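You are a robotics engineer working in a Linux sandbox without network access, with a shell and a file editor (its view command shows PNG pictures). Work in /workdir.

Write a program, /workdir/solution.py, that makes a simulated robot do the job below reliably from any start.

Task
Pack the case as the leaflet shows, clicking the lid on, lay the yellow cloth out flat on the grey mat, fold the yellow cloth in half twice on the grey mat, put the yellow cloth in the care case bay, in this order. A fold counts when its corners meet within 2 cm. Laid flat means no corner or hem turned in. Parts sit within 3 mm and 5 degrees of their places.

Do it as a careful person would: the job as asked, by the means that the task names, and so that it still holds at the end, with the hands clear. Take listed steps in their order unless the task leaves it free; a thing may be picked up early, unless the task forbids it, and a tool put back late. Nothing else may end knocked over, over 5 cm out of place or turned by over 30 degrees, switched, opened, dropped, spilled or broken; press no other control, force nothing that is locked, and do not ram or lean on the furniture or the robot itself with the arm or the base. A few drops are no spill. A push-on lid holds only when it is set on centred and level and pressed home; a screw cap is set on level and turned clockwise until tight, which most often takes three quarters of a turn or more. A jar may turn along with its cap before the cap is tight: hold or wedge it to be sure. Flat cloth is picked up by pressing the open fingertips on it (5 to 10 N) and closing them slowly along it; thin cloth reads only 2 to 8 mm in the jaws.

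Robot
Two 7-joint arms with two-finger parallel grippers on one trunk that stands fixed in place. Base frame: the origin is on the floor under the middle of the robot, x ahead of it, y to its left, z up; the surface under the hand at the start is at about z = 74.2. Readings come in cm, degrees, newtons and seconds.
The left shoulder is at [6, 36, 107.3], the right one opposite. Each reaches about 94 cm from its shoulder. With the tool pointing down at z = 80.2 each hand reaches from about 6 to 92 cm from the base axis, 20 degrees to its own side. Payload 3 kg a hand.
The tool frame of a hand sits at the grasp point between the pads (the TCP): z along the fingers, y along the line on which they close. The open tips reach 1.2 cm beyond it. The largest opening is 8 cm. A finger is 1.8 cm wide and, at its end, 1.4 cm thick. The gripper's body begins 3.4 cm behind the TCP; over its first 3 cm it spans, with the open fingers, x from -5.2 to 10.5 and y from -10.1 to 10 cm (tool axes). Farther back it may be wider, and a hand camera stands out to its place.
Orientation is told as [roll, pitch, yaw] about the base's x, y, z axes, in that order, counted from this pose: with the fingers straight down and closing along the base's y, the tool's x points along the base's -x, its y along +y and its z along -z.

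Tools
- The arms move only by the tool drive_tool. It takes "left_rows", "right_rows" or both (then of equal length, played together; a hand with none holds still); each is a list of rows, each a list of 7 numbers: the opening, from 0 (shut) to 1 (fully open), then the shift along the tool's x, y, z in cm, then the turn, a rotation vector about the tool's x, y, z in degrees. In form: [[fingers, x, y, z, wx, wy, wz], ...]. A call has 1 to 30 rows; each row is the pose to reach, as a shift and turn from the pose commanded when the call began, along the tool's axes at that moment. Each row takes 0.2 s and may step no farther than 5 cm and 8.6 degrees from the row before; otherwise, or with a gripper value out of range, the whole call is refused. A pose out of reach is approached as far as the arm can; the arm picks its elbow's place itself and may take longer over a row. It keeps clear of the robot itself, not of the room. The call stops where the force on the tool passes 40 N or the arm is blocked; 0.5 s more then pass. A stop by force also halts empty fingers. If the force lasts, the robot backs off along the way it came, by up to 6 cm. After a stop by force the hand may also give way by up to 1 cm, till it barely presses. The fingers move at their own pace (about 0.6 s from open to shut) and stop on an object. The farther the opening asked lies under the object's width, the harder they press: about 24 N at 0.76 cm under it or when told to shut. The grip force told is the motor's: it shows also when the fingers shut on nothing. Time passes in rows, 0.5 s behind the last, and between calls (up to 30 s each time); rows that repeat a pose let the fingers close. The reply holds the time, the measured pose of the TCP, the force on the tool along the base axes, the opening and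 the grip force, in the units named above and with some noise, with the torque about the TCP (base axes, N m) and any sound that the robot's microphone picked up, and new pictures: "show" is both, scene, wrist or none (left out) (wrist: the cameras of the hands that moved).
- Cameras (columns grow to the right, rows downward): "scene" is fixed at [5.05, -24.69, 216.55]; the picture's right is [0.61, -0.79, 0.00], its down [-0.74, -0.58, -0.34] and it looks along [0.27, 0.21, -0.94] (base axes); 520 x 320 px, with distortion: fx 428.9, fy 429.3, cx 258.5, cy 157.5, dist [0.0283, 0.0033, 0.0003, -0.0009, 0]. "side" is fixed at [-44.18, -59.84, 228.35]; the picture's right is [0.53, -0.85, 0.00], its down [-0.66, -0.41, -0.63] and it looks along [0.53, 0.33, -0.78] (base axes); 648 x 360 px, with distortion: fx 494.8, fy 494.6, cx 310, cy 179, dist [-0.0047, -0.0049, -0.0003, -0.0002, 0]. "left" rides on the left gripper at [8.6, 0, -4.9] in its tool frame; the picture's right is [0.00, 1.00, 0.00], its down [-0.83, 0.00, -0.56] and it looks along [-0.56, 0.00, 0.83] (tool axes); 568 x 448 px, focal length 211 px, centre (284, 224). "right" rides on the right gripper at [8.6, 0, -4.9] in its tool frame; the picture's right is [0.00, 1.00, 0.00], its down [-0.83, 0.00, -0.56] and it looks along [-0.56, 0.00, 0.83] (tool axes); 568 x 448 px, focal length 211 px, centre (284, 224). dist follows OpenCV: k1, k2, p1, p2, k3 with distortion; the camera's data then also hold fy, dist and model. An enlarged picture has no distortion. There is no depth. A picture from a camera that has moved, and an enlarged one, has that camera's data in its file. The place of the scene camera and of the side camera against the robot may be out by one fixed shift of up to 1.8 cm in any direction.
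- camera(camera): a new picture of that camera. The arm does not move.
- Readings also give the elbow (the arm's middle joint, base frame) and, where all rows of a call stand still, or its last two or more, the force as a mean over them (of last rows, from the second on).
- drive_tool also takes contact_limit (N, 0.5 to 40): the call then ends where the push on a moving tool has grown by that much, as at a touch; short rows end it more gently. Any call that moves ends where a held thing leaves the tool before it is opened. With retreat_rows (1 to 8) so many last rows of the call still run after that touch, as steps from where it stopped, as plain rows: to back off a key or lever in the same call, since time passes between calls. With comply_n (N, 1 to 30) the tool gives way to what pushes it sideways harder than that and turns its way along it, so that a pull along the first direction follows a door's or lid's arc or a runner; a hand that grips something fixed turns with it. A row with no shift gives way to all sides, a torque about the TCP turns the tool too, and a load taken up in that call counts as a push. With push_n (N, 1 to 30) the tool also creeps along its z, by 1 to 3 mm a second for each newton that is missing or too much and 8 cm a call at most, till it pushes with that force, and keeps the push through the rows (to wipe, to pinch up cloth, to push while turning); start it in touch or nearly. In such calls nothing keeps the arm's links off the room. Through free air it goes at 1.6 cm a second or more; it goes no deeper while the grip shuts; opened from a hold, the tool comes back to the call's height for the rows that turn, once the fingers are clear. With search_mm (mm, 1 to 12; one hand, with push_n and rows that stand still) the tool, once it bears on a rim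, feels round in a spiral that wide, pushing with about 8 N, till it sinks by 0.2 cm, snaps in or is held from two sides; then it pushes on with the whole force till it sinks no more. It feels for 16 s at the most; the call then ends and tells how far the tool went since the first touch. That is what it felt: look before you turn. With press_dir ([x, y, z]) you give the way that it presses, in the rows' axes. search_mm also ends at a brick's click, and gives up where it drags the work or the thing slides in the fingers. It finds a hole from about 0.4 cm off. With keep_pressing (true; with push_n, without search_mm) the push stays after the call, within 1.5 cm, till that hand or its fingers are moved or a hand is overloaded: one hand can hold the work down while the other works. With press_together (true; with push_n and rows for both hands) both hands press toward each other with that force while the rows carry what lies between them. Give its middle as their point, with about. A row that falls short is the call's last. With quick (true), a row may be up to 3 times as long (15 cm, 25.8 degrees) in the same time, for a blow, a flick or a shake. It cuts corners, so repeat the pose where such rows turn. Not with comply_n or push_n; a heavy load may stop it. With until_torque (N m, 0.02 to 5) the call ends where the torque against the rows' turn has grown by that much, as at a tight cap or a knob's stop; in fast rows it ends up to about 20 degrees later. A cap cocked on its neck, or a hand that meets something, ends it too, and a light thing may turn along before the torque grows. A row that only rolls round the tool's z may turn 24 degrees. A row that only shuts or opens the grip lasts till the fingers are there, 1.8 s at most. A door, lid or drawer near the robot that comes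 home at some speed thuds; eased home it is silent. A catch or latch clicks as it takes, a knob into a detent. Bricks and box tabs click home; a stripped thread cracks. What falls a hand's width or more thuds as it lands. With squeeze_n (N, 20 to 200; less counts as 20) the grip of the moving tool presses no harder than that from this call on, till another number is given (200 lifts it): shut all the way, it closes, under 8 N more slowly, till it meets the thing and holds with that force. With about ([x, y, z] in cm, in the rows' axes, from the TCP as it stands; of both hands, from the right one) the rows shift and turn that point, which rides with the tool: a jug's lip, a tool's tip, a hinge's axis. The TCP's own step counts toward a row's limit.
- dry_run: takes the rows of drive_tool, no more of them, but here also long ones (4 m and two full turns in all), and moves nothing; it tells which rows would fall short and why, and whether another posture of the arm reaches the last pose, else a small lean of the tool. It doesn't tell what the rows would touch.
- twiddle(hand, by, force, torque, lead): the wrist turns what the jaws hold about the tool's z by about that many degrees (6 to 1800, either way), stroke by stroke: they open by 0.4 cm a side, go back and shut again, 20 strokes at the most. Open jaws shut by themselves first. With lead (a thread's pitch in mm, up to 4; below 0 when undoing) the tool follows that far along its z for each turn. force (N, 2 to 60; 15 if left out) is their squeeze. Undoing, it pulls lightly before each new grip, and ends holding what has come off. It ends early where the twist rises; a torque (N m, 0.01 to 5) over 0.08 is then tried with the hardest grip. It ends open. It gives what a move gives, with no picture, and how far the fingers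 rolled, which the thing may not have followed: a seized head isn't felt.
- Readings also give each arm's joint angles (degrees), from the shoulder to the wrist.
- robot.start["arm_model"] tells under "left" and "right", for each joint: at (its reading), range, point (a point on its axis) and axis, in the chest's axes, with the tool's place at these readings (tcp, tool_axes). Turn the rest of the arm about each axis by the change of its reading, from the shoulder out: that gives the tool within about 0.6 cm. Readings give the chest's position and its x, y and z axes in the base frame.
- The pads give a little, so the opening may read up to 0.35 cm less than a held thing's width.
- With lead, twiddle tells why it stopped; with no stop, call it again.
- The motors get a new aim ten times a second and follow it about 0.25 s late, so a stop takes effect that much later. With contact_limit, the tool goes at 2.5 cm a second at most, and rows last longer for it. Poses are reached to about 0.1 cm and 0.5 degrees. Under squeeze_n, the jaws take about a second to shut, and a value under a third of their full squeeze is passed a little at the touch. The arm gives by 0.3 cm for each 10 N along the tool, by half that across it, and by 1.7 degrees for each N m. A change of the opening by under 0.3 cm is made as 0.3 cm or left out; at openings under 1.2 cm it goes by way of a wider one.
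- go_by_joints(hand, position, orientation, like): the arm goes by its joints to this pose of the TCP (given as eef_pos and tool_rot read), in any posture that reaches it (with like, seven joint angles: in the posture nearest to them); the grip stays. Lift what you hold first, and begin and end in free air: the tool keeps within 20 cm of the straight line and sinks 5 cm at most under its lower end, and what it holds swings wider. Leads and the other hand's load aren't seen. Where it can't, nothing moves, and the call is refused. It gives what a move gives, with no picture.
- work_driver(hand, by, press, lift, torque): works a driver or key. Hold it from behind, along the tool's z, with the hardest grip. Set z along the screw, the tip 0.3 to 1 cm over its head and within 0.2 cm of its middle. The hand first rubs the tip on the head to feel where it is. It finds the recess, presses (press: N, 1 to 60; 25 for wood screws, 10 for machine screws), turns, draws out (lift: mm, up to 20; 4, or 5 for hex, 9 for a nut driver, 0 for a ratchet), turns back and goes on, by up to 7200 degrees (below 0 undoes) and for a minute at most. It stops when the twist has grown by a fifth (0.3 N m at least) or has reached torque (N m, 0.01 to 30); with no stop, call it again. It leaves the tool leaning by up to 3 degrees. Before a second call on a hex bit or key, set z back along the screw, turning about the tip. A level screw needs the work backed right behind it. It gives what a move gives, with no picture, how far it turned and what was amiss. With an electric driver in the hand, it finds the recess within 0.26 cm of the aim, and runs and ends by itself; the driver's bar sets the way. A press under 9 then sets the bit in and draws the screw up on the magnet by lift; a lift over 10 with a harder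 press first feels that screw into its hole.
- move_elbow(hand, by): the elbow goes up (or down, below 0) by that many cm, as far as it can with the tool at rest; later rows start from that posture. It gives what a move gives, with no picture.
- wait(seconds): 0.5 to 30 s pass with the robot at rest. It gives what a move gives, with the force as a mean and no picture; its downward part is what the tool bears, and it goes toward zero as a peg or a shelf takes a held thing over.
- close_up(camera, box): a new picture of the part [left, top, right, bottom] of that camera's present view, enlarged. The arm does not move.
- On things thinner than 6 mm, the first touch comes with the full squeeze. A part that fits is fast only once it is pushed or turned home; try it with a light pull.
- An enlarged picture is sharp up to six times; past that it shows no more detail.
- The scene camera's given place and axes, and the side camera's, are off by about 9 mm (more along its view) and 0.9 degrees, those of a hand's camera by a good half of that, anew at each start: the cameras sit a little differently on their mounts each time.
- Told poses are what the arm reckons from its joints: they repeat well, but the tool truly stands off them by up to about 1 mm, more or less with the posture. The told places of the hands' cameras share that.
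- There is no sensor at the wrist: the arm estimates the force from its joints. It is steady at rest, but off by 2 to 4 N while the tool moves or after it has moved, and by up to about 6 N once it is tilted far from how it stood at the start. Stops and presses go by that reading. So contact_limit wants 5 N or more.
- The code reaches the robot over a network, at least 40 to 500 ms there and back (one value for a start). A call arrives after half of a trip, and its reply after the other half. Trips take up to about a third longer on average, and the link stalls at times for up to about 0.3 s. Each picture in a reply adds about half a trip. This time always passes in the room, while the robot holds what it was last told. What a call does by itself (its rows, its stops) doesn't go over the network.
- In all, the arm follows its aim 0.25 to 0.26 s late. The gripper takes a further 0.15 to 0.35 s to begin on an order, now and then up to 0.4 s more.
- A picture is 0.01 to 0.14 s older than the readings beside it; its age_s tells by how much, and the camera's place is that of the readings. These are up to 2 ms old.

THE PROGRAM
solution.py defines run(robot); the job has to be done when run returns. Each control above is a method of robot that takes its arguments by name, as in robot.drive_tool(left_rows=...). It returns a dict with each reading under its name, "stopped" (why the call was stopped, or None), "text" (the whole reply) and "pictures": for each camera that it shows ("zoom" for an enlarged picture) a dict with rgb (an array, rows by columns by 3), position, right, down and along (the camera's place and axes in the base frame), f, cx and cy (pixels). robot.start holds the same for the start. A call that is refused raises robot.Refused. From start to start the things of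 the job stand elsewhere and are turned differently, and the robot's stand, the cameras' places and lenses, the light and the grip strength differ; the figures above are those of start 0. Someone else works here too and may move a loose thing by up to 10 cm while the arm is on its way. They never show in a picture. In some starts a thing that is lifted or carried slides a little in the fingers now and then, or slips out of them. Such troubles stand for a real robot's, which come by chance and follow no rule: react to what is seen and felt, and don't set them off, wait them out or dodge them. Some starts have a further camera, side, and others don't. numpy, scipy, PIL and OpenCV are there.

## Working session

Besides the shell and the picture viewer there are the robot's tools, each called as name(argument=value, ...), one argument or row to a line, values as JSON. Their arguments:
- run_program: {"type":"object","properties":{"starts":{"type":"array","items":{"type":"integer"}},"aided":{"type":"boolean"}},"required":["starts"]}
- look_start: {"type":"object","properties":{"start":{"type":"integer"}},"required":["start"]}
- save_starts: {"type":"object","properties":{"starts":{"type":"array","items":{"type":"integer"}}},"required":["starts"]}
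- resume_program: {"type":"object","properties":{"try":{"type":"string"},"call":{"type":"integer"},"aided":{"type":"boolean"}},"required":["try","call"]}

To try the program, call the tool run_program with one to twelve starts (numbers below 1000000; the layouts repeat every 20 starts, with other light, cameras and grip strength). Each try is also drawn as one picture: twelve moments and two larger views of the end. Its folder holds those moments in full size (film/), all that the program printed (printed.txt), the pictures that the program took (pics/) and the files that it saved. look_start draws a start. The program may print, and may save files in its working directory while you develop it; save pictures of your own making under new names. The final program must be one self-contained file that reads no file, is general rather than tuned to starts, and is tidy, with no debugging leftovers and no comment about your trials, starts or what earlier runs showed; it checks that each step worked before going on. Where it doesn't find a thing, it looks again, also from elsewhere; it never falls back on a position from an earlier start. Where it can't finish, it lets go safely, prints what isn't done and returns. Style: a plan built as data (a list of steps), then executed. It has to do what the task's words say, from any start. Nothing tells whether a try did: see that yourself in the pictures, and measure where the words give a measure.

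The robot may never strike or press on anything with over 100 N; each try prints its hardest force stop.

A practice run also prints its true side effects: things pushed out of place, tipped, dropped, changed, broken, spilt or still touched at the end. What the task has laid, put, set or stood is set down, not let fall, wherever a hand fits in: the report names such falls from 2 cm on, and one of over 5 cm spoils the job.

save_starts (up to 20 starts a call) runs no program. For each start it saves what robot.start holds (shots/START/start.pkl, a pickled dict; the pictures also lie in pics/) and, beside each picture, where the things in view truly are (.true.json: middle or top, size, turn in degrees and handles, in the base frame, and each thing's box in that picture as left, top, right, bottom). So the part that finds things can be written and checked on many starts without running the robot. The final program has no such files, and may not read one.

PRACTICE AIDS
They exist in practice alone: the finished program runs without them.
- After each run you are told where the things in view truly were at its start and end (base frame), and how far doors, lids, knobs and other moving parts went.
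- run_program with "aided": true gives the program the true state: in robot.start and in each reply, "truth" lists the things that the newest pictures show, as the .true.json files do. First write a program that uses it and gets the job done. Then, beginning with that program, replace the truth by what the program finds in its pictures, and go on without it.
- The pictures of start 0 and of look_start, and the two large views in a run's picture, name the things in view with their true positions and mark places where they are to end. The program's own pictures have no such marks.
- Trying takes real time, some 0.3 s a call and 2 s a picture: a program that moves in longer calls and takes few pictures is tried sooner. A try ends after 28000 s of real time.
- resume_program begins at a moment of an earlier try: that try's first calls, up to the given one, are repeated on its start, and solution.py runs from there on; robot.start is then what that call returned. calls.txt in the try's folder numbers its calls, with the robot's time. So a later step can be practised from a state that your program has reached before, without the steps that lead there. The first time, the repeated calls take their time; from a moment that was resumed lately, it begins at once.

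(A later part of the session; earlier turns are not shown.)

```bash
cd /workdir && ls && wc -l src/*.py dev/*.py && cat dev/mk.sh dev/lg.sh && cat src/s00_head.py src/s10_geom.py
```

```text
__pycache__
dev
pics
runs
shots
solution.py
src
start0
v
   20 src/s00_head.py
  236 src/s10_geom.py
  276 src/s20_parts.py
   18 src/s30_cloth.py
  177 src/s40_rig.py
  156 src/s45_bench.py
  415 src/s50_pack.py
   25 dev/base0.py
   78 dev/base1.py
   40 dev/devhead.py
   17 dev/lib.py
   13 dev/t_cal.py
   31 dev/t_case.py
   30 dev/t_col.py
   13 dev/t_held.py
   15 dev/t_holes.py
   23 dev/t_holes2.py
    9 dev/t_near.py
   24 dev/t_parts.py
   16 dev/t_side.py
   17 dev/t_tin.py
    7 dev/t_tin2.py
    8 dev/t_v.py
   12 dev/tops.py
   34 dev/util.py
   16 dev/x_dbg.py
   17 dev/x_lie.py
   10 dev/x_pack.py
 1753 total
#!/bin/bash
# development build: sources + logging + an experiment's run()
cd /workdir; cat src/s[0-8]*.py dev/devhead.py $1 > solution.py; python3 -m py_compile solution.py; date
#!/bin/bash
# compact log view: lg.sh run [grep-pattern] 
grep -v "look " /workdir/runs/$1/log.txt | grep -E "${2:-.}" | sed "s/array//g; s/'true', //; s/  */ /g; s/stopped in row//; s/; the comm[a-z ,']*//; s/Frame(origin=//; s/np.float64//g" | awk '{$2=""; print}' | cut -c1-${3:-150}
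"""Pack a care case, then lay out, fold and stow its cloth, with two arms.

All lengths are in cm and all angles in degrees, in the robot's base frame.
The hand cameras are calibrated on the mat first; everything else is found in their pictures.
"""
from dataclasses import dataclass

import cv2
import numpy as np
from scipy import ndimage, optimize
from scipy.spatial.transform import Rotation

HANDS = ("left", "right")
UP = np.array([0.0, 0.0, 1.0])


class Trouble(Exception):
    """A step cannot be completed."""


# ---------------------------------------------------------------- geometry and pictures

def unit(v):
    v = np.asarray(v, float)
    return v / max(np.linalg.norm(v), 1e-9)


def heading(degrees):
    return np.array([np.cos(np.radians(degrees)), np.sin(np.radians(degrees))])


def bearing(v):
    return float(np.degrees(np.arctan2(v[1], v[0])))


def wrap(degrees, period=360.0):
    return (degrees + period / 2) % period - period / 2


def left_of(v):
    return np.array([-v[1], v[0]])


def at(xy, z):
    """Points of the plane lifted to height z."""
    xy = np.asarray(xy, float)[..., :2]
    return np.concatenate([xy, np.broadcast_to(np.asarray(z, float)[..., None], xy.shape[:-1] + (1,))], -1)


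def turn(vector_degrees):
    return Rotation.from_rotvec(np.asarray(vector_degrees, float), degrees=True).as_matrix()


def attitude(yaw=0.0, pitch=0.0, roll=0.0):
    """Tool axes (as columns) for the robot's roll, pitch and yaw; all zero is fingers down."""
    return Rotation.from_euler("xyz", [roll, pitch, yaw], degrees=True).as_matrix() @ np.diag([-1.0, 1.0, -1.0])


@dataclass
class Frame:
    """A place and a direction on the table."""
    origin: np.ndarray
    yaw: float

    def world(self, ahead, left):
        return self.origin + np.multiply.outer(ahead, heading(self.yaw)) + np.multiply.outer(left, heading(self.yaw + 90))

    def local(self, xy):
        d = np.asarray(xy, float)[..., :2] - self.origin
        return np.stack([d @ heading(self.yaw), d @ heading(self.yaw + 90)], -1)


class Picture:
    """A hand camera's picture.

    `mount` corrects the told camera pose by a shift and a turn in camera axes.
    `grey` is the mat's colour in this camera and sets the white balance.
    """

    def __init__(self, data, mount=np.zeros(6), grey=np.full(3, 120.0)):
        self.rgb = np.asarray(data["rgb"], np.float32) * (120 / grey).astype(np.float32)
        self.f, self.centre = float(data["f"]), np.array([data["cx"], data["cy"]], float) - 0.5
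        self.told_position = np.array(data["position"], float)
        self.told_axes = np.array([data["right"], data["down"], data["along"]], float).T
        self.remount(mount)

    def remount(self, mount):
        self.position = self.told_position + self.told_axes @ mount[:3]
        self.axes = self.told_axes @ turn(mount[3:])
        return self

    def pixels(self, points):
        d = (np.asarray(points, float) - self.position) @ self.axes
        return self.centre + self.f * d[..., :2] / np.maximum(d[..., 2:], 1e-3)

    def on_plane(self, pixels, z):
        d = at((np.asarray(pixels, float) - self.centre) / self.f, 1.0) @ self.axes.T
        return (self.position + d * ((z - self.position[2]) / d[..., 2])[..., None])[..., :2]

    def colours(self, points, image=None):
        """What the picture shows at these points in space; NaN outside it."""
        image = self.rgb if image is None else image
        uv = self.pixels(points).astype(np.float32)
        flat = uv.reshape(-1, 2)
        rows = np.resize(flat, (-(-len(flat) // 1024), 1024, 2))
        out = cv2.remap(image, rows, None, cv2.INTER_LINEAR, borderMode=cv2.BORDER_REPLICATE)
        out = out.reshape((-1,) + image.shape[2:])[:len(flat)]
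        out[((flat < 0) | (flat > np.array(image.shape[1::-1]) - 1)).any(1)] = np.nan
        return out.reshape(uv.shape[:-1] + image.shape[2:])

    def hide(self, corners, margin):
        """Blanks the convex solid with these corners, widened by `margin` degrees."""
        mask = np.zeros(self.rgb.shape[:2], np.uint8)
        hull = cv2.convexHull(np.clip(self.pixels(corners), -2e4, 2e4).round().astype(np.int32))
        cv2.fillConvexPoly(mask, hull, 1)
        cv2.polylines(mask, [hull], True, 1, 1 + int(2 * self.f * np.radians(margin)))
        self.rgb[mask > 0] = np.nan

    def tones(self):
        """Per pixel, as logarithms: brightness against the mat, red against green, blue against green."""
        red, green, blue = np.moveaxis(np.log(blurred(self.rgb, 0.7) / 120 + 0.04), -1, 0)
        return np.dstack([green, red - green, blue - green])


class Grid:
    """A square patch of the table as an image: rows run along x, columns along y."""

    def __init__(self, centre, half, density):
        self.density, self.size = density, int(round(2 * half * density))
        self.corner = np.asarray(centre, float)[:2] - (self.size - 1) / 2 / density

    def places(self, cells=None):
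        if cells is None:
            cells = np.stack(np.meshgrid(np.arange(self.size), np.arange(self.size), indexing="ij"), -1)
        return self.corner + np.asarray(cells, float) / self.density

    def cells(self, xy):
        return (np.asarray(xy, float)[..., :2] - self.corner) * self.density

    def view(self, picture, z, image=None):
        return picture.colours(at(self.places(), z), image)


def box_corners(xs, ys, zs):
    return np.array([(x, y, z) for x in xs for y in ys for z in zs], float)


def blurred(image, sigma):
    return cv2.GaussianBlur(image, (0, 0), sigma)


def warmth(rgb):
    """Red against blue, whatever the brightness: low on grey, high on wood."""
    return (rgb[..., 0] - rgb[..., 2]) / (rgb[..., 0] + rgb[..., 2] + 10)


def peak(score):
    """The place of the highest score, to a fraction of a cell."""
    cell = np.array(np.unravel_index(np.argmax(score), score.shape))
    place = cell.astype(float)
    for axis, step in enumerate(np.eye(2, dtype=int)):
        if 0 < cell[axis] < score.shape[axis] - 1:
            a, b, c = score[tuple(cell - step)], score[tuple(cell)], score[tuple(cell + step)]
            place[axis] += np.clip(0.5 * (a - c) / min(a - 2 * b + c, -1e-9), -0.5, 0.5)
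    return place, float(score[tuple(cell)])


def find_rectangle(contrast, grid, length, width, yaws):
    """The rectangle that is high in `contrast` within and low just outside, with its weakest side's step."""
    contrast = np.nan_to_num(contrast, nan=float(np.nanmedian(contrast))).astype(np.float32)
    stencil = Grid((0, 0), np.hypot(length, width) / 2 + 2.5, grid.density)
    stencil.size |= 1
    offsets = stencil.places() - stencil.places().mean((0, 1))
    best = (-np.inf, None, 0.0)
    for yaw in yaws:
        local = Frame(np.zeros(2), yaw).local(offsets)
        sides = []
        for axis, sign in ((0, 1), (0, -1), (1, 1), (1, -1)):
            out = sign * local[..., axis] - (length, width)[axis] / 2
            kernel = -out * np.exp(-out ** 2 / 1.2) * (np.abs(local[..., 1 - axis]) < (width, length)[axis] / 2)
            kernel = np.where(kernel > 0, kernel / kernel[kernel > 0].sum(), -kernel / kernel[kernel < 0].sum())
            sides.append(cv2.filter2D(contrast, -1, kernel.astype(np.float32), borderType=cv2.BORDER_REPLICATE))
        cell, score = peak(np.mean(sides, 0) + np.min(sides, 0))
        if score > best[0]:
            weakest = float(np.min(sides, 0)[tuple(np.round(cell).astype(int))])
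            best = (score, Frame(grid.places(cell), float(yaw)), weakest)
    return best[1], best[2]


# ---------------------------------------------------------------- the mat and the camera mounts

MAT_SIDE = 36.0
MAT_THICKNESS = 0.2


def find_mat(picture, z):
    grid = Grid(picture.position, 60, 2.5)
    grey = -np.clip(warmth(grid.view(picture, z)), -0.3, 0.35)
    mat, _ = find_rectangle(grey, grid, MAT_SIDE, MAT_SIDE, np.arange(-44, 46, 3))
    mat, step = find_rectangle(grey, grid, MAT_SIDE, MAT_SIDE, mat.yaw + np.arange(-2, 2.1, 0.5))
    return mat if step > 0.04 else None


def mat_landmarks(pictures, mat, z):
    """Spots of the mat's grain that are seen in several pictures: (spot, picture, pixel) triples."""
    grid = Grid(mat.origin, 24, 6)
    patch, reach = 15, 24
    grains = []
    for picture in pictures:
        grey = np.log(picture.rgb.mean(2) + 10)
        view = grid.view(picture, z, grey)
        view = np.nan_to_num(view, nan=float(np.nanmean(view)))
        grains.append(np.clip(blurred(view, 0.8) - blurred(view, 4), -0.06, 0.06))
    sightings, spots = [], 0
    for first, grain in enumerate(grains):
        for ahead in np.arange(-14, 14.1, 4.6):
            for left in np.arange(-14, 14.1, 4.6):
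                r, c = np.round(grid.cells(mat.world(ahead, left))).astype(int)
                sample = grain[r - patch:r + patch + 1, c - patch:c + patch + 1]
                if min(r, c) < patch + reach or sample.std() < 0.003:
                    continue
                seen = [(first, np.array([r, c], float))]
                for other in range(first + 1, len(grains)):
                    area = grains[other][r - patch - reach:r + patch + reach + 1, c - patch - reach:c + patch + reach + 1]
                    cell, likeness = peak(cv2.matchTemplate(area, sample, cv2.TM_CCOEFF_NORMED))
                    if likeness > 0.6:
                        seen.append((other, cell + [r - reach, c - reach]))
                if len(seen) > 1:
                    sightings += [(spots, i, pictures[i].pixels(at(grid.places(cell), z))) for i, cell in seen]
                    spots += 1
    return sightings


def calibrate(pictures, mat, z):
    """The mount correction of one camera under which its pictures of the mat agree, and the error left."""
    mount, error = np.zeros(6), np.inf
    for _ in range(2):
        sightings = mat_landmarks([p.remount(mount) for p in pictures], mat, z)
        if len(sightings) < 60:
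            return mount, np.inf
        spot, shown_in, pixel = (np.array(column) for column in zip(*sightings))
        origin = np.unique(spot, return_index=True)[1][spot]
        later = origin != np.arange(len(spot))

        def gaps(trial):
            places = np.zeros((len(spot), 2))
            for i, picture in enumerate(pictures):
                places[shown_in == i] = picture.remount(trial).on_plane(pixel[shown_in == i], z)
            return (places - places[origin])[later].ravel()

        for scale in (0.5, 0.05):
            mount = optimize.least_squares(lambda m: np.r_[gaps(m), 0.03 * m], mount, loss="cauchy", f_scale=scale).x
        error = float(np.median(np.abs(gaps(mount))))
    return mount, error
```

```bash
cd /workdir && cat src/s20_parts.py src/s30_cloth.py
```

```text
# ---------------------------------------------------------------- the parts and the case

# Each colour as (middle, spread) of Picture.tones; further entries are the same colour under glare.
COLOURS = {
    "black": [((-0.90, 0.05, -0.05), (0.40, 0.07, 0.09)), ((-0.40, 0.00, 0.01), (0.16, 0.05, 0.05))],
    "bristle": [((-0.70, 0.08, -0.06), (0.30, 0.06, 0.07))],
    "green": [((-0.45, -0.42, -0.22), (0.45, 0.16, 0.12))],
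    "cream": [((0.15, 0.06, -0.11), (0.30, 0.06, 0.08))],
    "brass": [((-0.55, 0.33, -0.60), (0.35, 0.08, 0.17))],
    "beech": [((-0.35, 0.23, -0.38), (0.35, 0.05, 0.11))],
    "rouge": [((-0.60, 0.60, -0.15), (0.45, 0.12, 0.12))],
    "blue": [((-0.50, -0.35, 0.30), (0.50, 0.20, 0.17))],
    "wax": [((0.38, 0.14, -0.54), (0.25, 0.07, 0.16)), ((0.58, 0.08, -0.38), (0.15, 0.05, 0.09))],
    "red": [((-0.60, 0.77, -0.18), (0.45, 0.13, 0.12)), ((-0.20, 0.55, -0.08), (0.30, 0.10, 0.08)),
            ((0.12, 0.36, -0.01), (0.22, 0.08, 0.06))],
    "pine": [((0.25, 0.16, -0.30), (0.30, 0.07, 0.09))],
}


def likeness(tones, colour):
    misfit = np.min([(((tones - middle) / spread) ** 2).sum(-1) for middle, spread in COLOURS[colour]], 0)
    return np.exp(-0.25 * misfit).astype(np.float32)


@dataclass(frozen=True)
class Part:
    """A round part standing on its foot."""
    name: str
    profile: tuple  # (height, radius) from the foot up
    top: str        # the colour of its top
    bands: tuple    # (from, to, colour) up its side
    rings: tuple    # heights at which an edge runs round it
    grip: float     # height of the grasp point

    @property
    def height(self):
        return self.profile[-1][0]

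    @property
    def radius(self):
        return max(r for _, r in self.profile)

    def radius_at(self, height):
        return np.interp(height, *zip(*self.profile), left=0.0, right=0.0)

    @property
    def lying_height(self):
        return float(self.radius_at(2.0))

    def width_at(self, grip):
        """The width between the pads, gripped at this height."""
        return 2 * float(self.radius_at(np.arange(grip - 1.0, grip + 0.5, 0.05)).max())


TIN = Part("wax tin", ((0, 2.5), (3.45, 2.5), (3.6, 2.45)), "wax", (), (3.6,), 3.4)
LID = Part("red lid", ((0, 2.7), (1.15, 2.7), (1.3, 2.55)), "red", (), (0.05, 1.15), 1.4)
BOTTLE = Part("polish bottle", ((0, 1.7), (6.2, 1.7), (7.2, 1.03), (8.6, 1.03), (8.7, 0.95)), "black",
              ((1.7, 5.6, "cream"), (5.7, 7.1, "green")), (1.6, 5.65, 7.2, 8.6), 6.0)
ROUGE = Part("rouge stick", ((0, 1.15), (5.8, 1.15), (6.1, 0.95)), "rouge",
             ((0.4, 4.2, "blue"),), (0.25, 4.3, 5.8), 5.4)
BRUSH = Part("wax brush", ((0, 0.88), (4.1, 0.88), (4.11, 0.92), (5.4, 0.92), (7.15, 1.15), (7.6, 0.9)), "bristle",
             ((0.3, 4.0, "beech"), (4.2, 5.3, "brass"), (5.6, 7.1, "bristle")), (0.05, 4.1, 5.4, 7.15), 5.0)
PARTS = (TIN, LID, BOTTLE, ROUGE, BRUSH)

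CASE_LENGTH, CASE_WIDTH, CASE_HEIGHT = 29.0, 24.0, 3.4
CASE_FLOOR, CASE_RACK = 0.6, 2.05  # heights over the table of its floor and of the rack with the holes
BAY_MIDDLE, RACK_EDGE = -3.9, 6.2
HOLE_ROW = 9.97
HOLES = {BOTTLE: (8.58, 1.76), TIN: (2.03, 2.56), ROUGE: (-4.02, 1.2), BRUSH: (-8.92, 0.95)}  # (to the left, radius)


def standing_score(part, picture, tones, places, floor):
    """How well the colours fit the part standing at each place, and how much the picture tells there."""
    towards = picture.position[:2] - places
    distance = np.linalg.norm(towards, axis=-1, keepdims=True) + 1e-6
    towards = towards / distance
    across = np.stack([-towards[..., 1], towards[..., 0]], -1)

    def seen(image, spots):
        values = [picture.colours(at(places + r * (np.cos(a) * towards + np.sin(a) * across), floor + h), image)
                  for h, r, a in spots]
        return np.mean(values, 0)

    image = likeness(tones, part.top)
    radius = part.profile[-1][1]
    inside = seen(image, [(part.height, radius * k, a) for k in (0.35, 0.8) for a in np.arange(0, 6.2, np.pi / 4)])
    rim = float(part.radius_at(part.height - 0.5)) + 0.55
    outside = seen(image, [(part.height - 0.2, rim, a) for a in np.linspace(1.5, 2 * np.pi - 1.5, 7)])
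    score, weight = inside - outside, np.ones(inside.shape)
    slant = np.clip(distance[..., 0] / (picture.position[2] - floor - part.height / 2) / 0.4, 0, 1) ** 2
    for low, high, colour in part.bands:
        spots = [(h, part.radius_at(h), a) for h in np.linspace(low, high, 5)[1:-1] for a in (-0.6, 0, 0.6)]
        score = score + slant * seen(likeness(tones, colour), spots) / np.sqrt(len(part.bands))
        weight = weight + slant / np.sqrt(len(part.bands))
    return np.nan_to_num(score), np.where(np.isnan(score), 0, weight)


def find_standing(part, pictures, centre, half, floor, taken=()):
    """The place within `half` of `centre` where the part seems to stand, and its score from 0 to 1.

    `taken` lists (place, radius) of discs where it cannot be.
    """
    grid = Grid(centre, half, 3)
    places = grid.places()
    scores, weights = zip(*(standing_score(part, p, p.tones(), places, floor) for p in pictures))
    score = sum(scores) / (sum(weights) + 0.15 * len(pictures))
    for xy, radius in taken:
        score[np.linalg.norm(places - xy[:2], axis=-1) < radius + part.radius - 0.3] = 0
    cell, best = peak(score)
    return grid.places(cell), best


def behind(part, points, eye, margin):
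    """Which points the part hides from the eye; all are given from its foot, along its own axes."""
    rays = (eye - points) / np.linalg.norm(eye - points, axis=1, keepdims=True)
    path = points[:, None] + rays[:, None] * np.arange(0.15, 12, 0.15)[None, :, None]
    radii = part.radius_at(path[..., 2])
    return ((np.linalg.norm(path[..., :2], axis=-1) < radii + margin) & (radii > 0)).any(1)


def outline(part, foot, axis, eye):
    """Visible edge points of the part and the direction of the edge at each, in its own axes; and those axes."""
    sideways = unit(np.cross(axis, eye - foot))
    axes = np.stack([np.cross(sideways, axis), sideways, axis], 1)
    eye = (eye - foot) @ axes
    points, tangents = [], []
    for height in part.rings:
        angles = np.arange(0, 2 * np.pi, 0.1 if len(part.rings) < 3 else 0.2)
        points.append(at(part.radius_at(height) * np.stack([np.cos(angles), np.sin(angles)], 1), height))
        tangents.append(at(np.stack([-np.sin(angles), np.cos(angles)], 1), 0.0))
    heights = np.arange(0.3, part.height - 0.2, 0.25)
    radii = part.radius_at(heights)
    grazing = np.arccos(np.clip(radii / max(eye[0], 1e-6), -1, 1))
    for side in (1, -1):
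        points.append(at(radii[:, None] * np.stack([np.cos(grazing), side * np.sin(grazing)], 1), heights))
        tangents.append(np.tile(UP, (len(heights), 1)))
    points, tangents = np.concatenate(points), np.concatenate(tangents)
    shown = ~behind(part, points, eye, -0.03)
    return points[shown], tangents[shown], axes


def edge_offsets(picture, tones, points, tangents, reach):
    """For each edge point: its pixel, the normal there, and the way along it to the strongest edge within `reach` cm."""
    pixels = picture.pixels(points)
    along = picture.pixels(points + 0.01 * tangents) - pixels
    normals = np.stack([-along[:, 1], along[:, 0]], 1) / np.linalg.norm(along, axis=1, keepdims=True)
    scale = picture.f / np.linalg.norm(points - picture.position, axis=1).mean()
    steps = np.arange(-np.ceil(reach * scale) - 3, np.ceil(reach * scale) + 3.1, 0.5)
    uv = (pixels[:, None] + steps[None, :, None] * normals[:, None]).astype(np.float32)
    lines = cv2.remap(tones, uv, None, cv2.INTER_LINEAR, borderMode=cv2.BORDER_REPLICATE) * [1, 2, 2]
    strength = np.linalg.norm(ndimage.gaussian_filter1d(lines, 2.5, axis=1, order=1), axis=-1)
    shown = np.isfinite(strength).all(1) & ((pixels > 2) & (pixels < np.array(tones.shape[1::-1]) - 3)).all(1)
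    strength[~shown] = 0
    strength *= np.exp(-0.5 * (steps / (reach * scale + 1)) ** 2)
    best = strength[:, 4:-4].argmax(1) + 4
    return pixels, normals, steps[best], strength.max(1), shown, scale


def fit_edges(picture, model, guess, reaches, stiffness=0.0):
    """Adjusts `guess` until the edges of model(guess) lie on the picture's; also gives the share that do."""
    tones, start = picture.tones(), np.array(guess, float)
    guess = start
    for reach in reaches:
        place = model(guess)
        pixels, normals, offsets, strength, shown, scale = edge_offsets(picture, tones, *place(guess), reach)
        weights = np.clip(strength / 0.012, 0, 1)

        def misses(trial):
            return (((picture.pixels(place(trial)[0]) - pixels) * normals).sum(1) - offsets) / scale

        guess = optimize.least_squares(lambda t: np.r_[weights * misses(t), stiffness * (t - start)], guess,
                                       loss="cauchy", f_scale=max(0.025, reach / 5)).x
    return guess, float(np.sum((np.abs(misses(guess)) < 0.05) & (weights > 0.4)) / max(shown.sum(), 25))


def fit_standing(part, picture, xy, floor):
    """The exact place of a standing part near `xy`, and the share of its edges that were found."""
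    def model(near):
        points, tangents, axes = outline(part, at(near, floor), UP, picture.position)
        return lambda trial: (points @ axes.T + at(trial, floor), tangents @ axes.T)

    away = unit(xy - picture.position[:2])
    return max((fit_edges(picture, model, xy + shift * away, (0.4, 0.25, 0.15, 0.1)) for shift in (0, 0.5, 1.0, -0.5)),
               key=lambda result: result[1])


def find_lying(part, pictures, centre, half, floor):
    """Where a tall part seems to lie on its side: its grasp point, the bearing from its top to its foot, and a score."""
    grid = Grid(centre, half, 3)
    stripes = [*part.bands, (part.bands[-1][1] + 0.2, part.height - 0.1, part.top)][:3]
    tones = np.array([grid.view(picture, floor + part.lying_height, picture.tones()) for picture in pictures])
    shown = np.isfinite(tones[..., 0]).sum(0)
    maps = [(np.nan_to_num(likeness(tones, colour)).sum(0) / np.maximum(shown, 1.3)).astype(np.float32)
            for _, _, colour in stripes]
    offsets = Grid((0, 0), 7.5, grid.density).places()
    best = (None, 0.0, -1.0)
    for yaw in np.arange(0.0, 360.0, 6.0):
        local = Frame(np.zeros(2), yaw).local(offsets)
        heights = part.grip - local[..., 0]
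        out = np.abs(local[..., 1]) - part.radius_at(heights)
        scores = []
        for (low, high, _), image in zip(stripes, maps):
            level = (heights > low) & (heights < high)
            inside, outside = level & (out < -0.15), level & (out > 0.3) & (out < 1.0)
            scores.append(cv2.filter2D(image, -1, (inside / inside.sum() - 0.6 * outside / outside.sum()).astype(np.float32)))
        cell, score = peak((np.mean(scores, 0) + np.min(scores, 0)) / 2)
        if score > best[2]:
            best = (grid.places(cell), float(yaw), score)
    return best


def find_case(picture, table):
    """The case's rough frame, with `ahead` pointing from the bay to the holes."""
    grid = Grid(picture.position, 55, 2.5)
    pine = likeness(grid.view(picture, table + CASE_HEIGHT - 1, picture.tones()), "pine")
    case, step = find_rectangle(pine, grid, CASE_LENGTH, CASE_WIDTH, np.arange(-90, 90, 3))
    if step < 0.1:
        return None
    return max((find_holes(picture, Frame(case.origin, case.yaw + flip), table, list(HOLES), 3.0, 6) for flip in (0, 180)),
               key=lambda result: result[1])[0]


def find_holes(picture, case, table, parts, shift, swing):
    """The frame near `case` in which these parts' holes look darkest against their rims, and by how much."""
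    shade = picture.tones()[..., 0].copy()
    grid = Grid(case.world(HOLE_ROW, 0.0), shift, 5)
    ring = heading(np.arange(0, 360, 20)).T
    best = (case, -np.inf)
    for yaw in case.yaw + np.arange(-swing, swing + 0.1, 1.5):
        steps = []
        for left, radius in (HOLES[part] for part in parts):
            centres = (grid.places() + left * heading(yaw + 90))[:, :, None]
            inner, outer = (picture.colours(at(centres + r * ring, table + CASE_RACK), shade)
                            for r in (radius - 0.2, radius + 0.2))
            steps.append(np.clip(np.nan_to_num(outer - inner), -0.2, 0.2).mean(-1))
        cell, score = peak(np.mean(steps, 0))
        if score > best[1]:
            best = (Frame(grid.places(cell) - HOLE_ROW * heading(yaw), float(yaw)), score)
    return best


def fit_hole(picture, centre, radius, standing):
    """The exact middle of a hole near `centre`, and the share of its rim that was found.

    `standing` lists (part, foot) of upright parts that may hide some of the rim.
    """
    angles = np.arange(0, 360, 6)
    rim, tangents = at(radius * heading(angles).T, 0.0), at(heading(angles + 90).T, 0.0)

    def model(near):
        shown = np.ones(len(rim), bool)
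        for part, foot in standing:
            shown &= ~behind(part, rim + at(near, centre[2]) - foot, picture.position - foot, 0.2)
        shown |= shown.sum() < 10
        return lambda trial: (rim[shown] + at(trial, centre[2]), tangents[shown])

    return fit_edges(picture, model, centre[:2], (0.45, 0.25, 0.15, 0.1))


def fit_case(picture, case, table, parts, standing=(), focus=0.0):
    """The case's exact frame from these parts' holes, truest near the place `focus` of their row; or None."""
    lefts = np.array([HOLES[part][0] for part in parts])
    expected = at(case.world(HOLE_ROW, lefts), table + CASE_RACK)
    middles, shares = map(np.array, zip(*(fit_hole(picture, centre, HOLES[part][1], standing)
                                          for centre, part in zip(expected, parts))))
    found = shares > np.where(np.linalg.norm(middles - expected[:, :2], axis=1) < 0.3, 0.58, 0.8)
    if not found[np.argmin(np.abs(lefts - focus))] and found.sum() < 2:
        return None
    lefts, middles, shares = lefts[found], middles[found], shares[found]
    yaw = bearing(np.polyfit(lefts, middles, 1)[0]) - 90 if np.ptp(lefts) > 10 else case.yaw
    origins = middles - Frame(np.zeros(2), yaw).world(HOLE_ROW, lefts)
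    if np.ptp(origins, axis=0).max() > 0.5:
        return None
    return Frame(np.average(origins, 0, shares ** 4 / (4 + (lefts - focus) ** 2)), yaw)


# ---------------------------------------------------------------- the cloth as pictures show it

def yellowness(tones):
    """From 0 to 1: how far a colour lies from the table's, the mat's and the case's toward the cloth's."""
    return np.clip((-tones[..., 2] - 0.30) / 0.3, 0, 1) * (tones[..., 1] > 0.05) * (tones[..., 1] < 0.36)


def cloth_places(pictures, centre, z):
    """Places at height z, half a cm apart, of the largest patch that is yellow in all these pictures."""
    grid = Grid(centre, 50, 2)
    votes = np.array([grid.view(p, z, yellowness(p.tones()).astype(np.float32)) for p in pictures])
    yellow = (np.nan_to_num(votes, nan=1).min(0) > 0.5) & np.isfinite(votes).any(0)
    labels, count = ndimage.label(ndimage.binary_opening(yellow))
    if not count:
        return np.zeros((0, 2))
    return grid.places()[labels == 1 + np.argmax(np.bincount(labels.ravel())[1:])]
```

```bash
cd /workdir && cat src/s40_rig.py src/s45_bench.py
```

```text
# ---------------------------------------------------------------- the arms

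TIP = 1.2                                       # the fingertips reach this far beyond the TCP
CAMERA_PLACE = np.array([8.6, 0.0, -4.9])       # in tool axes
CAMERA_AXES = np.array([[0.0, -0.83, -0.56], [1.0, 0.0, 0.0], [0.0, -0.56, 0.83]])
PICTURE_SIZE = np.array([568, 448])
FOCAL_LENGTH = 211.0
NEAREST, REACH = 31.5, 76.0                     # from the shoulder, on the level, with the fingers down
WRIST = 20.7                                    # from the TCP back to the wrist
SIDE = {"left": 1, "right": -1}


def pose(xy, z, yaw=0.0, pitch=0.0, roll=0.0):
    return np.array([xy[0], xy[1], z, yaw, pitch, roll], float)


def raised(place, z):
    return np.r_[place[:2], z, place[3:]]


class Rig:
    """Both arms and their cameras. A pose is [x, y, z, yaw, pitch, roll] of the TCP."""

    def __init__(self, robot):
        self.robot = robot
        self.state = robot.start
        chest = np.array(self.state["chest position"])
        self.shoulder = {h: (chest + self.state["arm_model"][h]["point"][1])[:2] for h in HANDS}
        self.opening = {h: 8.0 for h in HANDS}
        self.mount = {h: np.zeros(6) for h in HANDS}
        self.grey = {h: np.full(3, 120.0) for h in HANDS}
        self.heard = []

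    # readings

    def pose(self, hand):
        roll, pitch, yaw = self.state[hand + "_tool_rot"]
        position = self.state[hand + "_eef_pos"]
        return pose(position, position[2], self.wrist_yaw(hand, position, yaw), pitch, roll)

    def width(self, hand):
        return self.state[hand + "_width"]

    def force(self, hand):
        return np.array(self.state[hand + "_contact_force"])

    def stretch(self, hand, xy):
        return np.linalg.norm(np.asarray(xy)[..., :2] - self.shoulder[hand], axis=-1)

    def easy_yaw(self, hand, xy):
        """The yaw in the middle of the wrist's range."""
        return bearing(np.asarray(xy[:2]) - self.shoulder[hand]) - 45 * SIDE[hand]

    def wrist_yaw(self, hand, xy, yaw, period=360.0):
        """Of the yaws that equal this one up to `period`, the one nearest the middle of the wrist's range."""
        middle = self.easy_yaw(hand, xy)
        return middle + wrap(yaw - middle, period)

    def lean(self, hand, xy, yaw):
        """The least pitch at which the hand reaches this place with this yaw; 90 if none does."""
        distance = self.stretch(hand, xy)
        shift = np.clip(distance, NEAREST, REACH) - distance
        outward = heading(yaw) @ unit(np.asarray(xy[:2]) - self.shoulder[hand])
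        return float(np.degrees(np.arcsin(shift / WRIST / outward))) if abs(shift) < WRIST * abs(outward) else 90.0 * bool(shift)

    # moves

    def play(self, tracks, **options):
        """Drives the hands through these poses, one per row. Returns why it stopped early, or None."""
        base = {hand: self.pose(hand) for hand in tracks}
        done, total = 0, len(next(iter(tracks.values())))
        while done < total:
            count = min(30, total - done)
            for hand, track in tracks.items():
                turned = np.linalg.norm(np.array(track[done:done + count])[:, 3:] - base[hand][3:], axis=1)
                count = min(count, max(1, int(np.argmax(np.r_[turned, np.inf] > 120))))
            rows = {}
            for hand, track in tracks.items():
                axes = attitude(*base[hand][3:])
                rows[hand + "_rows"] = [
                    [self.opening[hand] / 8, *((p[:3] - base[hand][:3]) @ axes).tolist(),
                     *Rotation.from_matrix(axes.T @ attitude(*p[3:])).as_rotvec(degrees=True).tolist()]
                    for p in track[done:done + count]]
                base[hand] = track[done + count - 1]
            self.state = self.robot.drive_tool(**rows, **options)
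            if self.state.get("heard"):
                self.heard.append(str(self.state["heard"]))
            short = [key for key in self.state if "out of reach" in key]
            if self.state["stopped"] or short:
                return self.state["stopped"] or short[0]
            done += count
        return None

    def move(self, paths, step=4.0, rest=0, smooth=False, **options):
        """Moves the hands together through their waypoints, by at most `step` cm a row, and rests for some rows."""
        paths = {hand: np.vstack([self.pose(hand), path]) for hand, path in paths.items()}
        legs = np.max([np.maximum(np.linalg.norm(np.diff(path[:, :3], axis=0), axis=1) / step,
                                  np.linalg.norm(np.diff(path[:, 3:], axis=0), axis=1) / 7.0)
                       for path in paths.values()], 0)
        if smooth:
            marks = np.r_[0, np.cumsum(legs + 1e-6)]
            ramp = np.arange(1, np.ceil(marks[-1]) + 4)
            pace = np.minimum(1, np.minimum(ramp, ramp[::-1]) / 4)
            times = np.cumsum(pace) / pace.sum() * marks[-1]
        else:
            marks = np.r_[0, np.cumsum(np.maximum(1, np.ceil(legs - 0.02)))]
            times = np.arange(1, marks[-1] + 1)
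        times = np.r_[times, [marks[-1]] * rest]
        return self.play({hand: np.stack([np.interp(times, marks, column) for column in path.T], 1)
                          for hand, path in paths.items()}, **options)

    def go(self, hand, *path, **options):
        return self.move({hand: path}, **options)

    def unwind(self, hand, target):
        """Goes by the joints to a pose in free air, into the posture with the elbow up."""
        azimuth = bearing(target[:2] - self.shoulder[hand])
        like = [-SIDE[hand] * azimuth, 0, 0, 125, 0, 55, SIDE[hand] * (target[3] - azimuth)]
        try:
            self.state = self.robot.go_by_joints(hand=hand, position=target[:3].tolist(),
                                                 orientation=target[:2:-1].tolist(), like=like)
        except self.robot.Refused:
            pass

    def twisted(self, hand):
        return abs(self.state[hand + "_joint angles"][4]) > 60

    def settle(self, hand, target, tolerance=0.035):
        """Takes out what is left of the way to `target`."""
        for _ in range(3):
            gap = target - self.pose(hand)
            if np.linalg.norm(gap[:2]) < tolerance and abs(gap[2]) < 0.1 and np.abs(gap[4:]).max() < 0.35:
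                break
            self.go(hand, target, rest=1)

    def set_opening(self, hands, opening, **options):
        for hand in hands:
            self.opening[hand] = float(np.clip(opening, 0, 8))
        return self.play({hand: [self.pose(hand)] * 2 for hand in hands}, **options)

    def lower(self, hand, z, step=0.25, limit=5.0):
        """Goes straight down to z, and tells whether something stopped it first."""
        return self.go(hand, raised(self.pose(hand), z), step=step, contact_limit=limit) is not None

    # cameras

    @staticmethod
    def viewpoint(target, distance, yaw, pitch, straight_down=False):
        """The pose that has the camera this far from `target`: facing it, or right above it."""
        tool = attitude(yaw, pitch)
        position = np.asarray(target) - tool @ CAMERA_PLACE + distance * (UP if straight_down else -tool @ CAMERA_AXES[:, 2])
        return pose(position, position[2], yaw, pitch)

    def look(self, hand, target=None, radius=None):
        """A picture, enlarged around `target` if one is given, with the hand itself blanked."""
        place = self.pose(hand)
        tool = attitude(*place[3:])
        if target is None:
            data = self.robot.camera(camera=hand)["pictures"][hand]
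        else:
            offset = ((np.asarray(target) - place[:3]) @ tool - CAMERA_PLACE) @ CAMERA_AXES
            depth = max(offset[2], 1.0)
            half = PICTURE_SIZE / PICTURE_SIZE[1] * np.clip(radius * FOCAL_LENGTH / depth, 38, PICTURE_SIZE[1] / 2)
            middle = np.clip(PICTURE_SIZE / 2 + FOCAL_LENGTH * offset[:2] / depth, half, PICTURE_SIZE - half)
            box = np.clip(np.r_[middle - half, middle + half].round(), 0, np.tile(PICTURE_SIZE, 2))
            data = self.robot.close_up(camera=hand, box=box.astype(int).tolist())["pictures"]["zoom"]
        picture = Picture(data, self.mount[hand], self.grey[hand])
        gap = self.width(hand) / 2
        margin = 0.8 if self.mount[hand].any() else 5.0
        for side in (1, -1):
            finger = np.r_[box_corners((-0.95, 0.95), (side * gap, side * (gap + 1.45)), (TIP, -1.0)),
                           box_corners((-1.1, 1.1), (side * (gap + 0.3), side * (gap + 2.8)), (-3.2, -4.4))]
            picture.hide(finger @ tool.T + place[:3], margin)
        picture.hide(box_corners((-3.2, 3.2), (-10.1, 10.1), (-3.4, -5.0)) @ tool.T + place[:3], margin)
        return picture


# ---------------------------------------------------------------- the job: getting one's bearings

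CRUISE = 14.0  # height of the TCP over the table at which an empty hand passes over everything loose


class Bench:
    """What is known about the table, and the moves that all steps share."""

    def __init__(self, robot):
        self.rig = Rig(robot)
        self.table = None
        self.mat = None
        self.case = None
        self.feet = {}     # part -> where its foot stands
        self.lying = {}    # part -> bearing from its top to its foot; `feet` then holds its grasp point
        self.packed = []
        self.heap = np.zeros((0, 2))  # places that the loose cloth covers

    @property
    def mat_top(self):
        return self.table + MAT_THICKNESS

    def floor_at(self, xy, radius=0.0):
        if self.case and (np.abs(self.case.local(xy)) < [CASE_LENGTH / 2, CASE_WIDTH / 2]).all():
            return self.table + (CASE_RACK if self.case.local(xy)[0] > RACK_EDGE else CASE_FLOOR)
        return self.mat_top if np.abs(self.mat.local(xy)).max() < MAT_SIDE / 2 + radius else self.table

    def case_walls(self):
        """Places, half a cm apart, along the walls of the case and of its bay."""
        along, across = np.arange(-CASE_LENGTH / 2, CASE_LENGTH / 2, 0.5), np.arange(-CASE_WIDTH / 2, CASE_WIDTH / 2, 0.5)
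        return np.concatenate([self.case.world(along, side * CASE_WIDTH / 2) for side in (1, -1)]
                              + [self.case.world(a, across) for a in (-CASE_LENGTH / 2, RACK_EDGE, CASE_LENGTH / 2)])

    def seat(self, part):
        """Where the part's foot belongs."""
        if part is LID:
            return self.seat(TIN) + UP * (TIN.height + 0.35 - LID.height)
        return at(self.case.world(HOLE_ROW, HOLES[part][0]), self.table + CASE_FLOOR)

    def hand_for(self, xy):
        return "right" if self.rig.stretch("right", xy) < REACH else "left"

    def rest_pose(self, hand):
        return pose((40, 56 * SIDE[hand]), self.table + 32)

    def fly(self, hand, target, **options):
        """Takes an empty hand to `target`, up and over whatever is on the table."""
        start = self.rig.pose(hand)
        path = [target]
        if np.linalg.norm(start[:2] - target[:2]) > 1.5 or np.abs(start[3:] - target[3:]).max() > 10:
            level = self.table + CRUISE
            path = [raised(p, level) for p in (start, target) if p[2] < level - 0.3] + path
        stopped = self.rig.go(hand, *path, **options)
        if stopped or self.rig.twisted(hand):
            note("untwist", stopped, self.rig.state[hand + "_joint angles"])
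            self.park(HANDS[1 - HANDS.index(hand)])
            outward = target[:2] - self.rig.shoulder[hand]
            neutral = pose(self.rig.shoulder[hand] + 48 * unit(outward), self.table + 30, target[3])
            self.rig.go(hand, raised(self.rig.pose(hand), neutral[2]))
            self.rig.unwind(hand, neutral)
            stopped = self.rig.go(hand, raised(target, max(target[2], self.table + CRUISE)), target, **options)
        return not stopped

    def park(self, hand):
        start, rest = self.rig.pose(hand), self.rest_pose(hand)
        if np.linalg.norm(start[:3] - rest[:3]) > 2:
            self.rig.go(hand, raised(start, max(start[2], self.table + CRUISE)), rest)

    def give_room(self, hand, xy):
        """Parks the other hand if it is near the place that this one is going to."""
        other = HANDS[1 - HANDS.index(hand)]
        if (self.rig.pose(other)[1] - xy[1]) * SIDE[other] < 55:
            self.park(other)

    def view(self, hand, target, distance, yaw, pitch, radius, straight_down=False):
        """A picture of `target` from the given distance and direction, or from as near to that as the hand reaches."""
        place = self.rig.viewpoint(target, distance, yaw, pitch, straight_down)
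        outward = place[:2] + WRIST * np.sin(np.radians(pitch)) * heading(yaw) - self.rig.shoulder[hand]
        length = np.linalg.norm(outward)
        place[:2] += unit(outward) * (np.clip(length, NEAREST + 1, REACH - 2) - length)
        self.give_room(hand, place)
        self.fly(hand, place, rest=1)
        return self.rig.look(hand, target, radius)

    def get_bearings(self, table_guess=74.0):
        """Finds the mat, feels its height, calibrates both hand cameras on it and finds the case."""
        rig = self.rig
        self.table = table_guess
        rig.move({"left": [self.rest_pose("left")], "right": [pose((55, -24), self.table + 34, 0, 25)]}, rest=1)
        for xy in ((55, -24), (50, -5), (62, -14), (45, -38)):
            rig.go("right", pose(xy, self.table + 34, 0, 25), rest=1)
            survey = rig.look("right")
            self.mat = find_mat(survey, self.mat_top)
            if self.mat:
                break
        else:
            raise Trouble("the grey mat was not found")
        self.feel_mat()
        for hand in reversed(HANDS):
            self.calibrate_camera(hand)
        self.mat = find_mat(survey.remount(rig.mount["right"]), self.mat_top) or self.mat

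    def feel_mat(self):
        rig = self.rig
        spot = self.mat.world(-6.0, -4.0)
        self.fly("right", pose(spot, self.mat_top + TIP + 3))
        for _ in range(4):
            rig.lower("right", self.mat_top + TIP - 3, step=0.2, limit=6.0)
            touch = rig.pose("right")
            rig.play({"right": [touch] * 4}, push_n=5)
            if rig.force("right")[2] > 2:
                break
        else:
            raise Trouble("the mat was not felt")
        self.table = rig.pose("right")[2] - TIP - MAT_THICKNESS

    def calibrate_camera(self, hand):
        rig = self.rig
        target = at(self.mat.world(-3.0, 4.0 * SIDE[hand]), self.mat_top)
        views = [(34, 0, 26), (25, 25, 8), (25, -100, 12), (32, -70, 20), (28, -35, 30), (22, -50, 0)]
        pictures = []
        for distance, yaw, pitch in views:
            pictures.append(self.view(hand, target, distance, yaw * SIDE[hand], pitch, 17))
            if len(pictures) >= 4:
                mount, error = calibrate(pictures, self.mat, self.mat_top)
                if error < 0.05 and np.abs(mount).max() < 3:
                    rig.mount[hand] = mount
                    shown = Grid(target, 12, 1).view(pictures[0], self.mat_top)
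                    rig.grey[hand] = np.nanmedian(shown.reshape(-1, 3), 0)
                    return
        raise Trouble(f"the {hand} camera could not be calibrated on the mat")

    def locate_case(self):
        for ahead, left, yaw in ((-3, -24, 0), (0, -34, 20), (-8, -14, -20)):
            target = at(self.mat.world(ahead, left), self.table)
            case = find_case(self.view("right", target, 44, yaw, 22, 40), self.table)
            if case is None:
                continue
            row = at(case.world(HOLE_ROW, 0.0), self.table + CASE_RACK)
            if self.refit_case(self.view("right", row, 26, case.yaw, 22, 12), case, 2.0):
                return
        raise Trouble("the case was not found")

    def refit_case(self, picture, case, shift, standing=(), focus=0.0):
        """Takes the exact place of the case from its empty holes, if it lies within `shift` of `case`."""
        empty = [part for part in HOLES if part not in self.packed]
        if shift:
            case, _ = find_holes(picture, case, self.table, empty, shift, 4.5 if len(empty) > 1 else 0)
        case = fit_case(picture, case, self.table, empty, standing, focus)
        note("case", case, shift, "err", case and case.origin - where("pine care case")[:2])
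        if case:
            self.case = case
            self.feet.update({part: self.seat(part) for part in self.packed})
        return bool(case)
```

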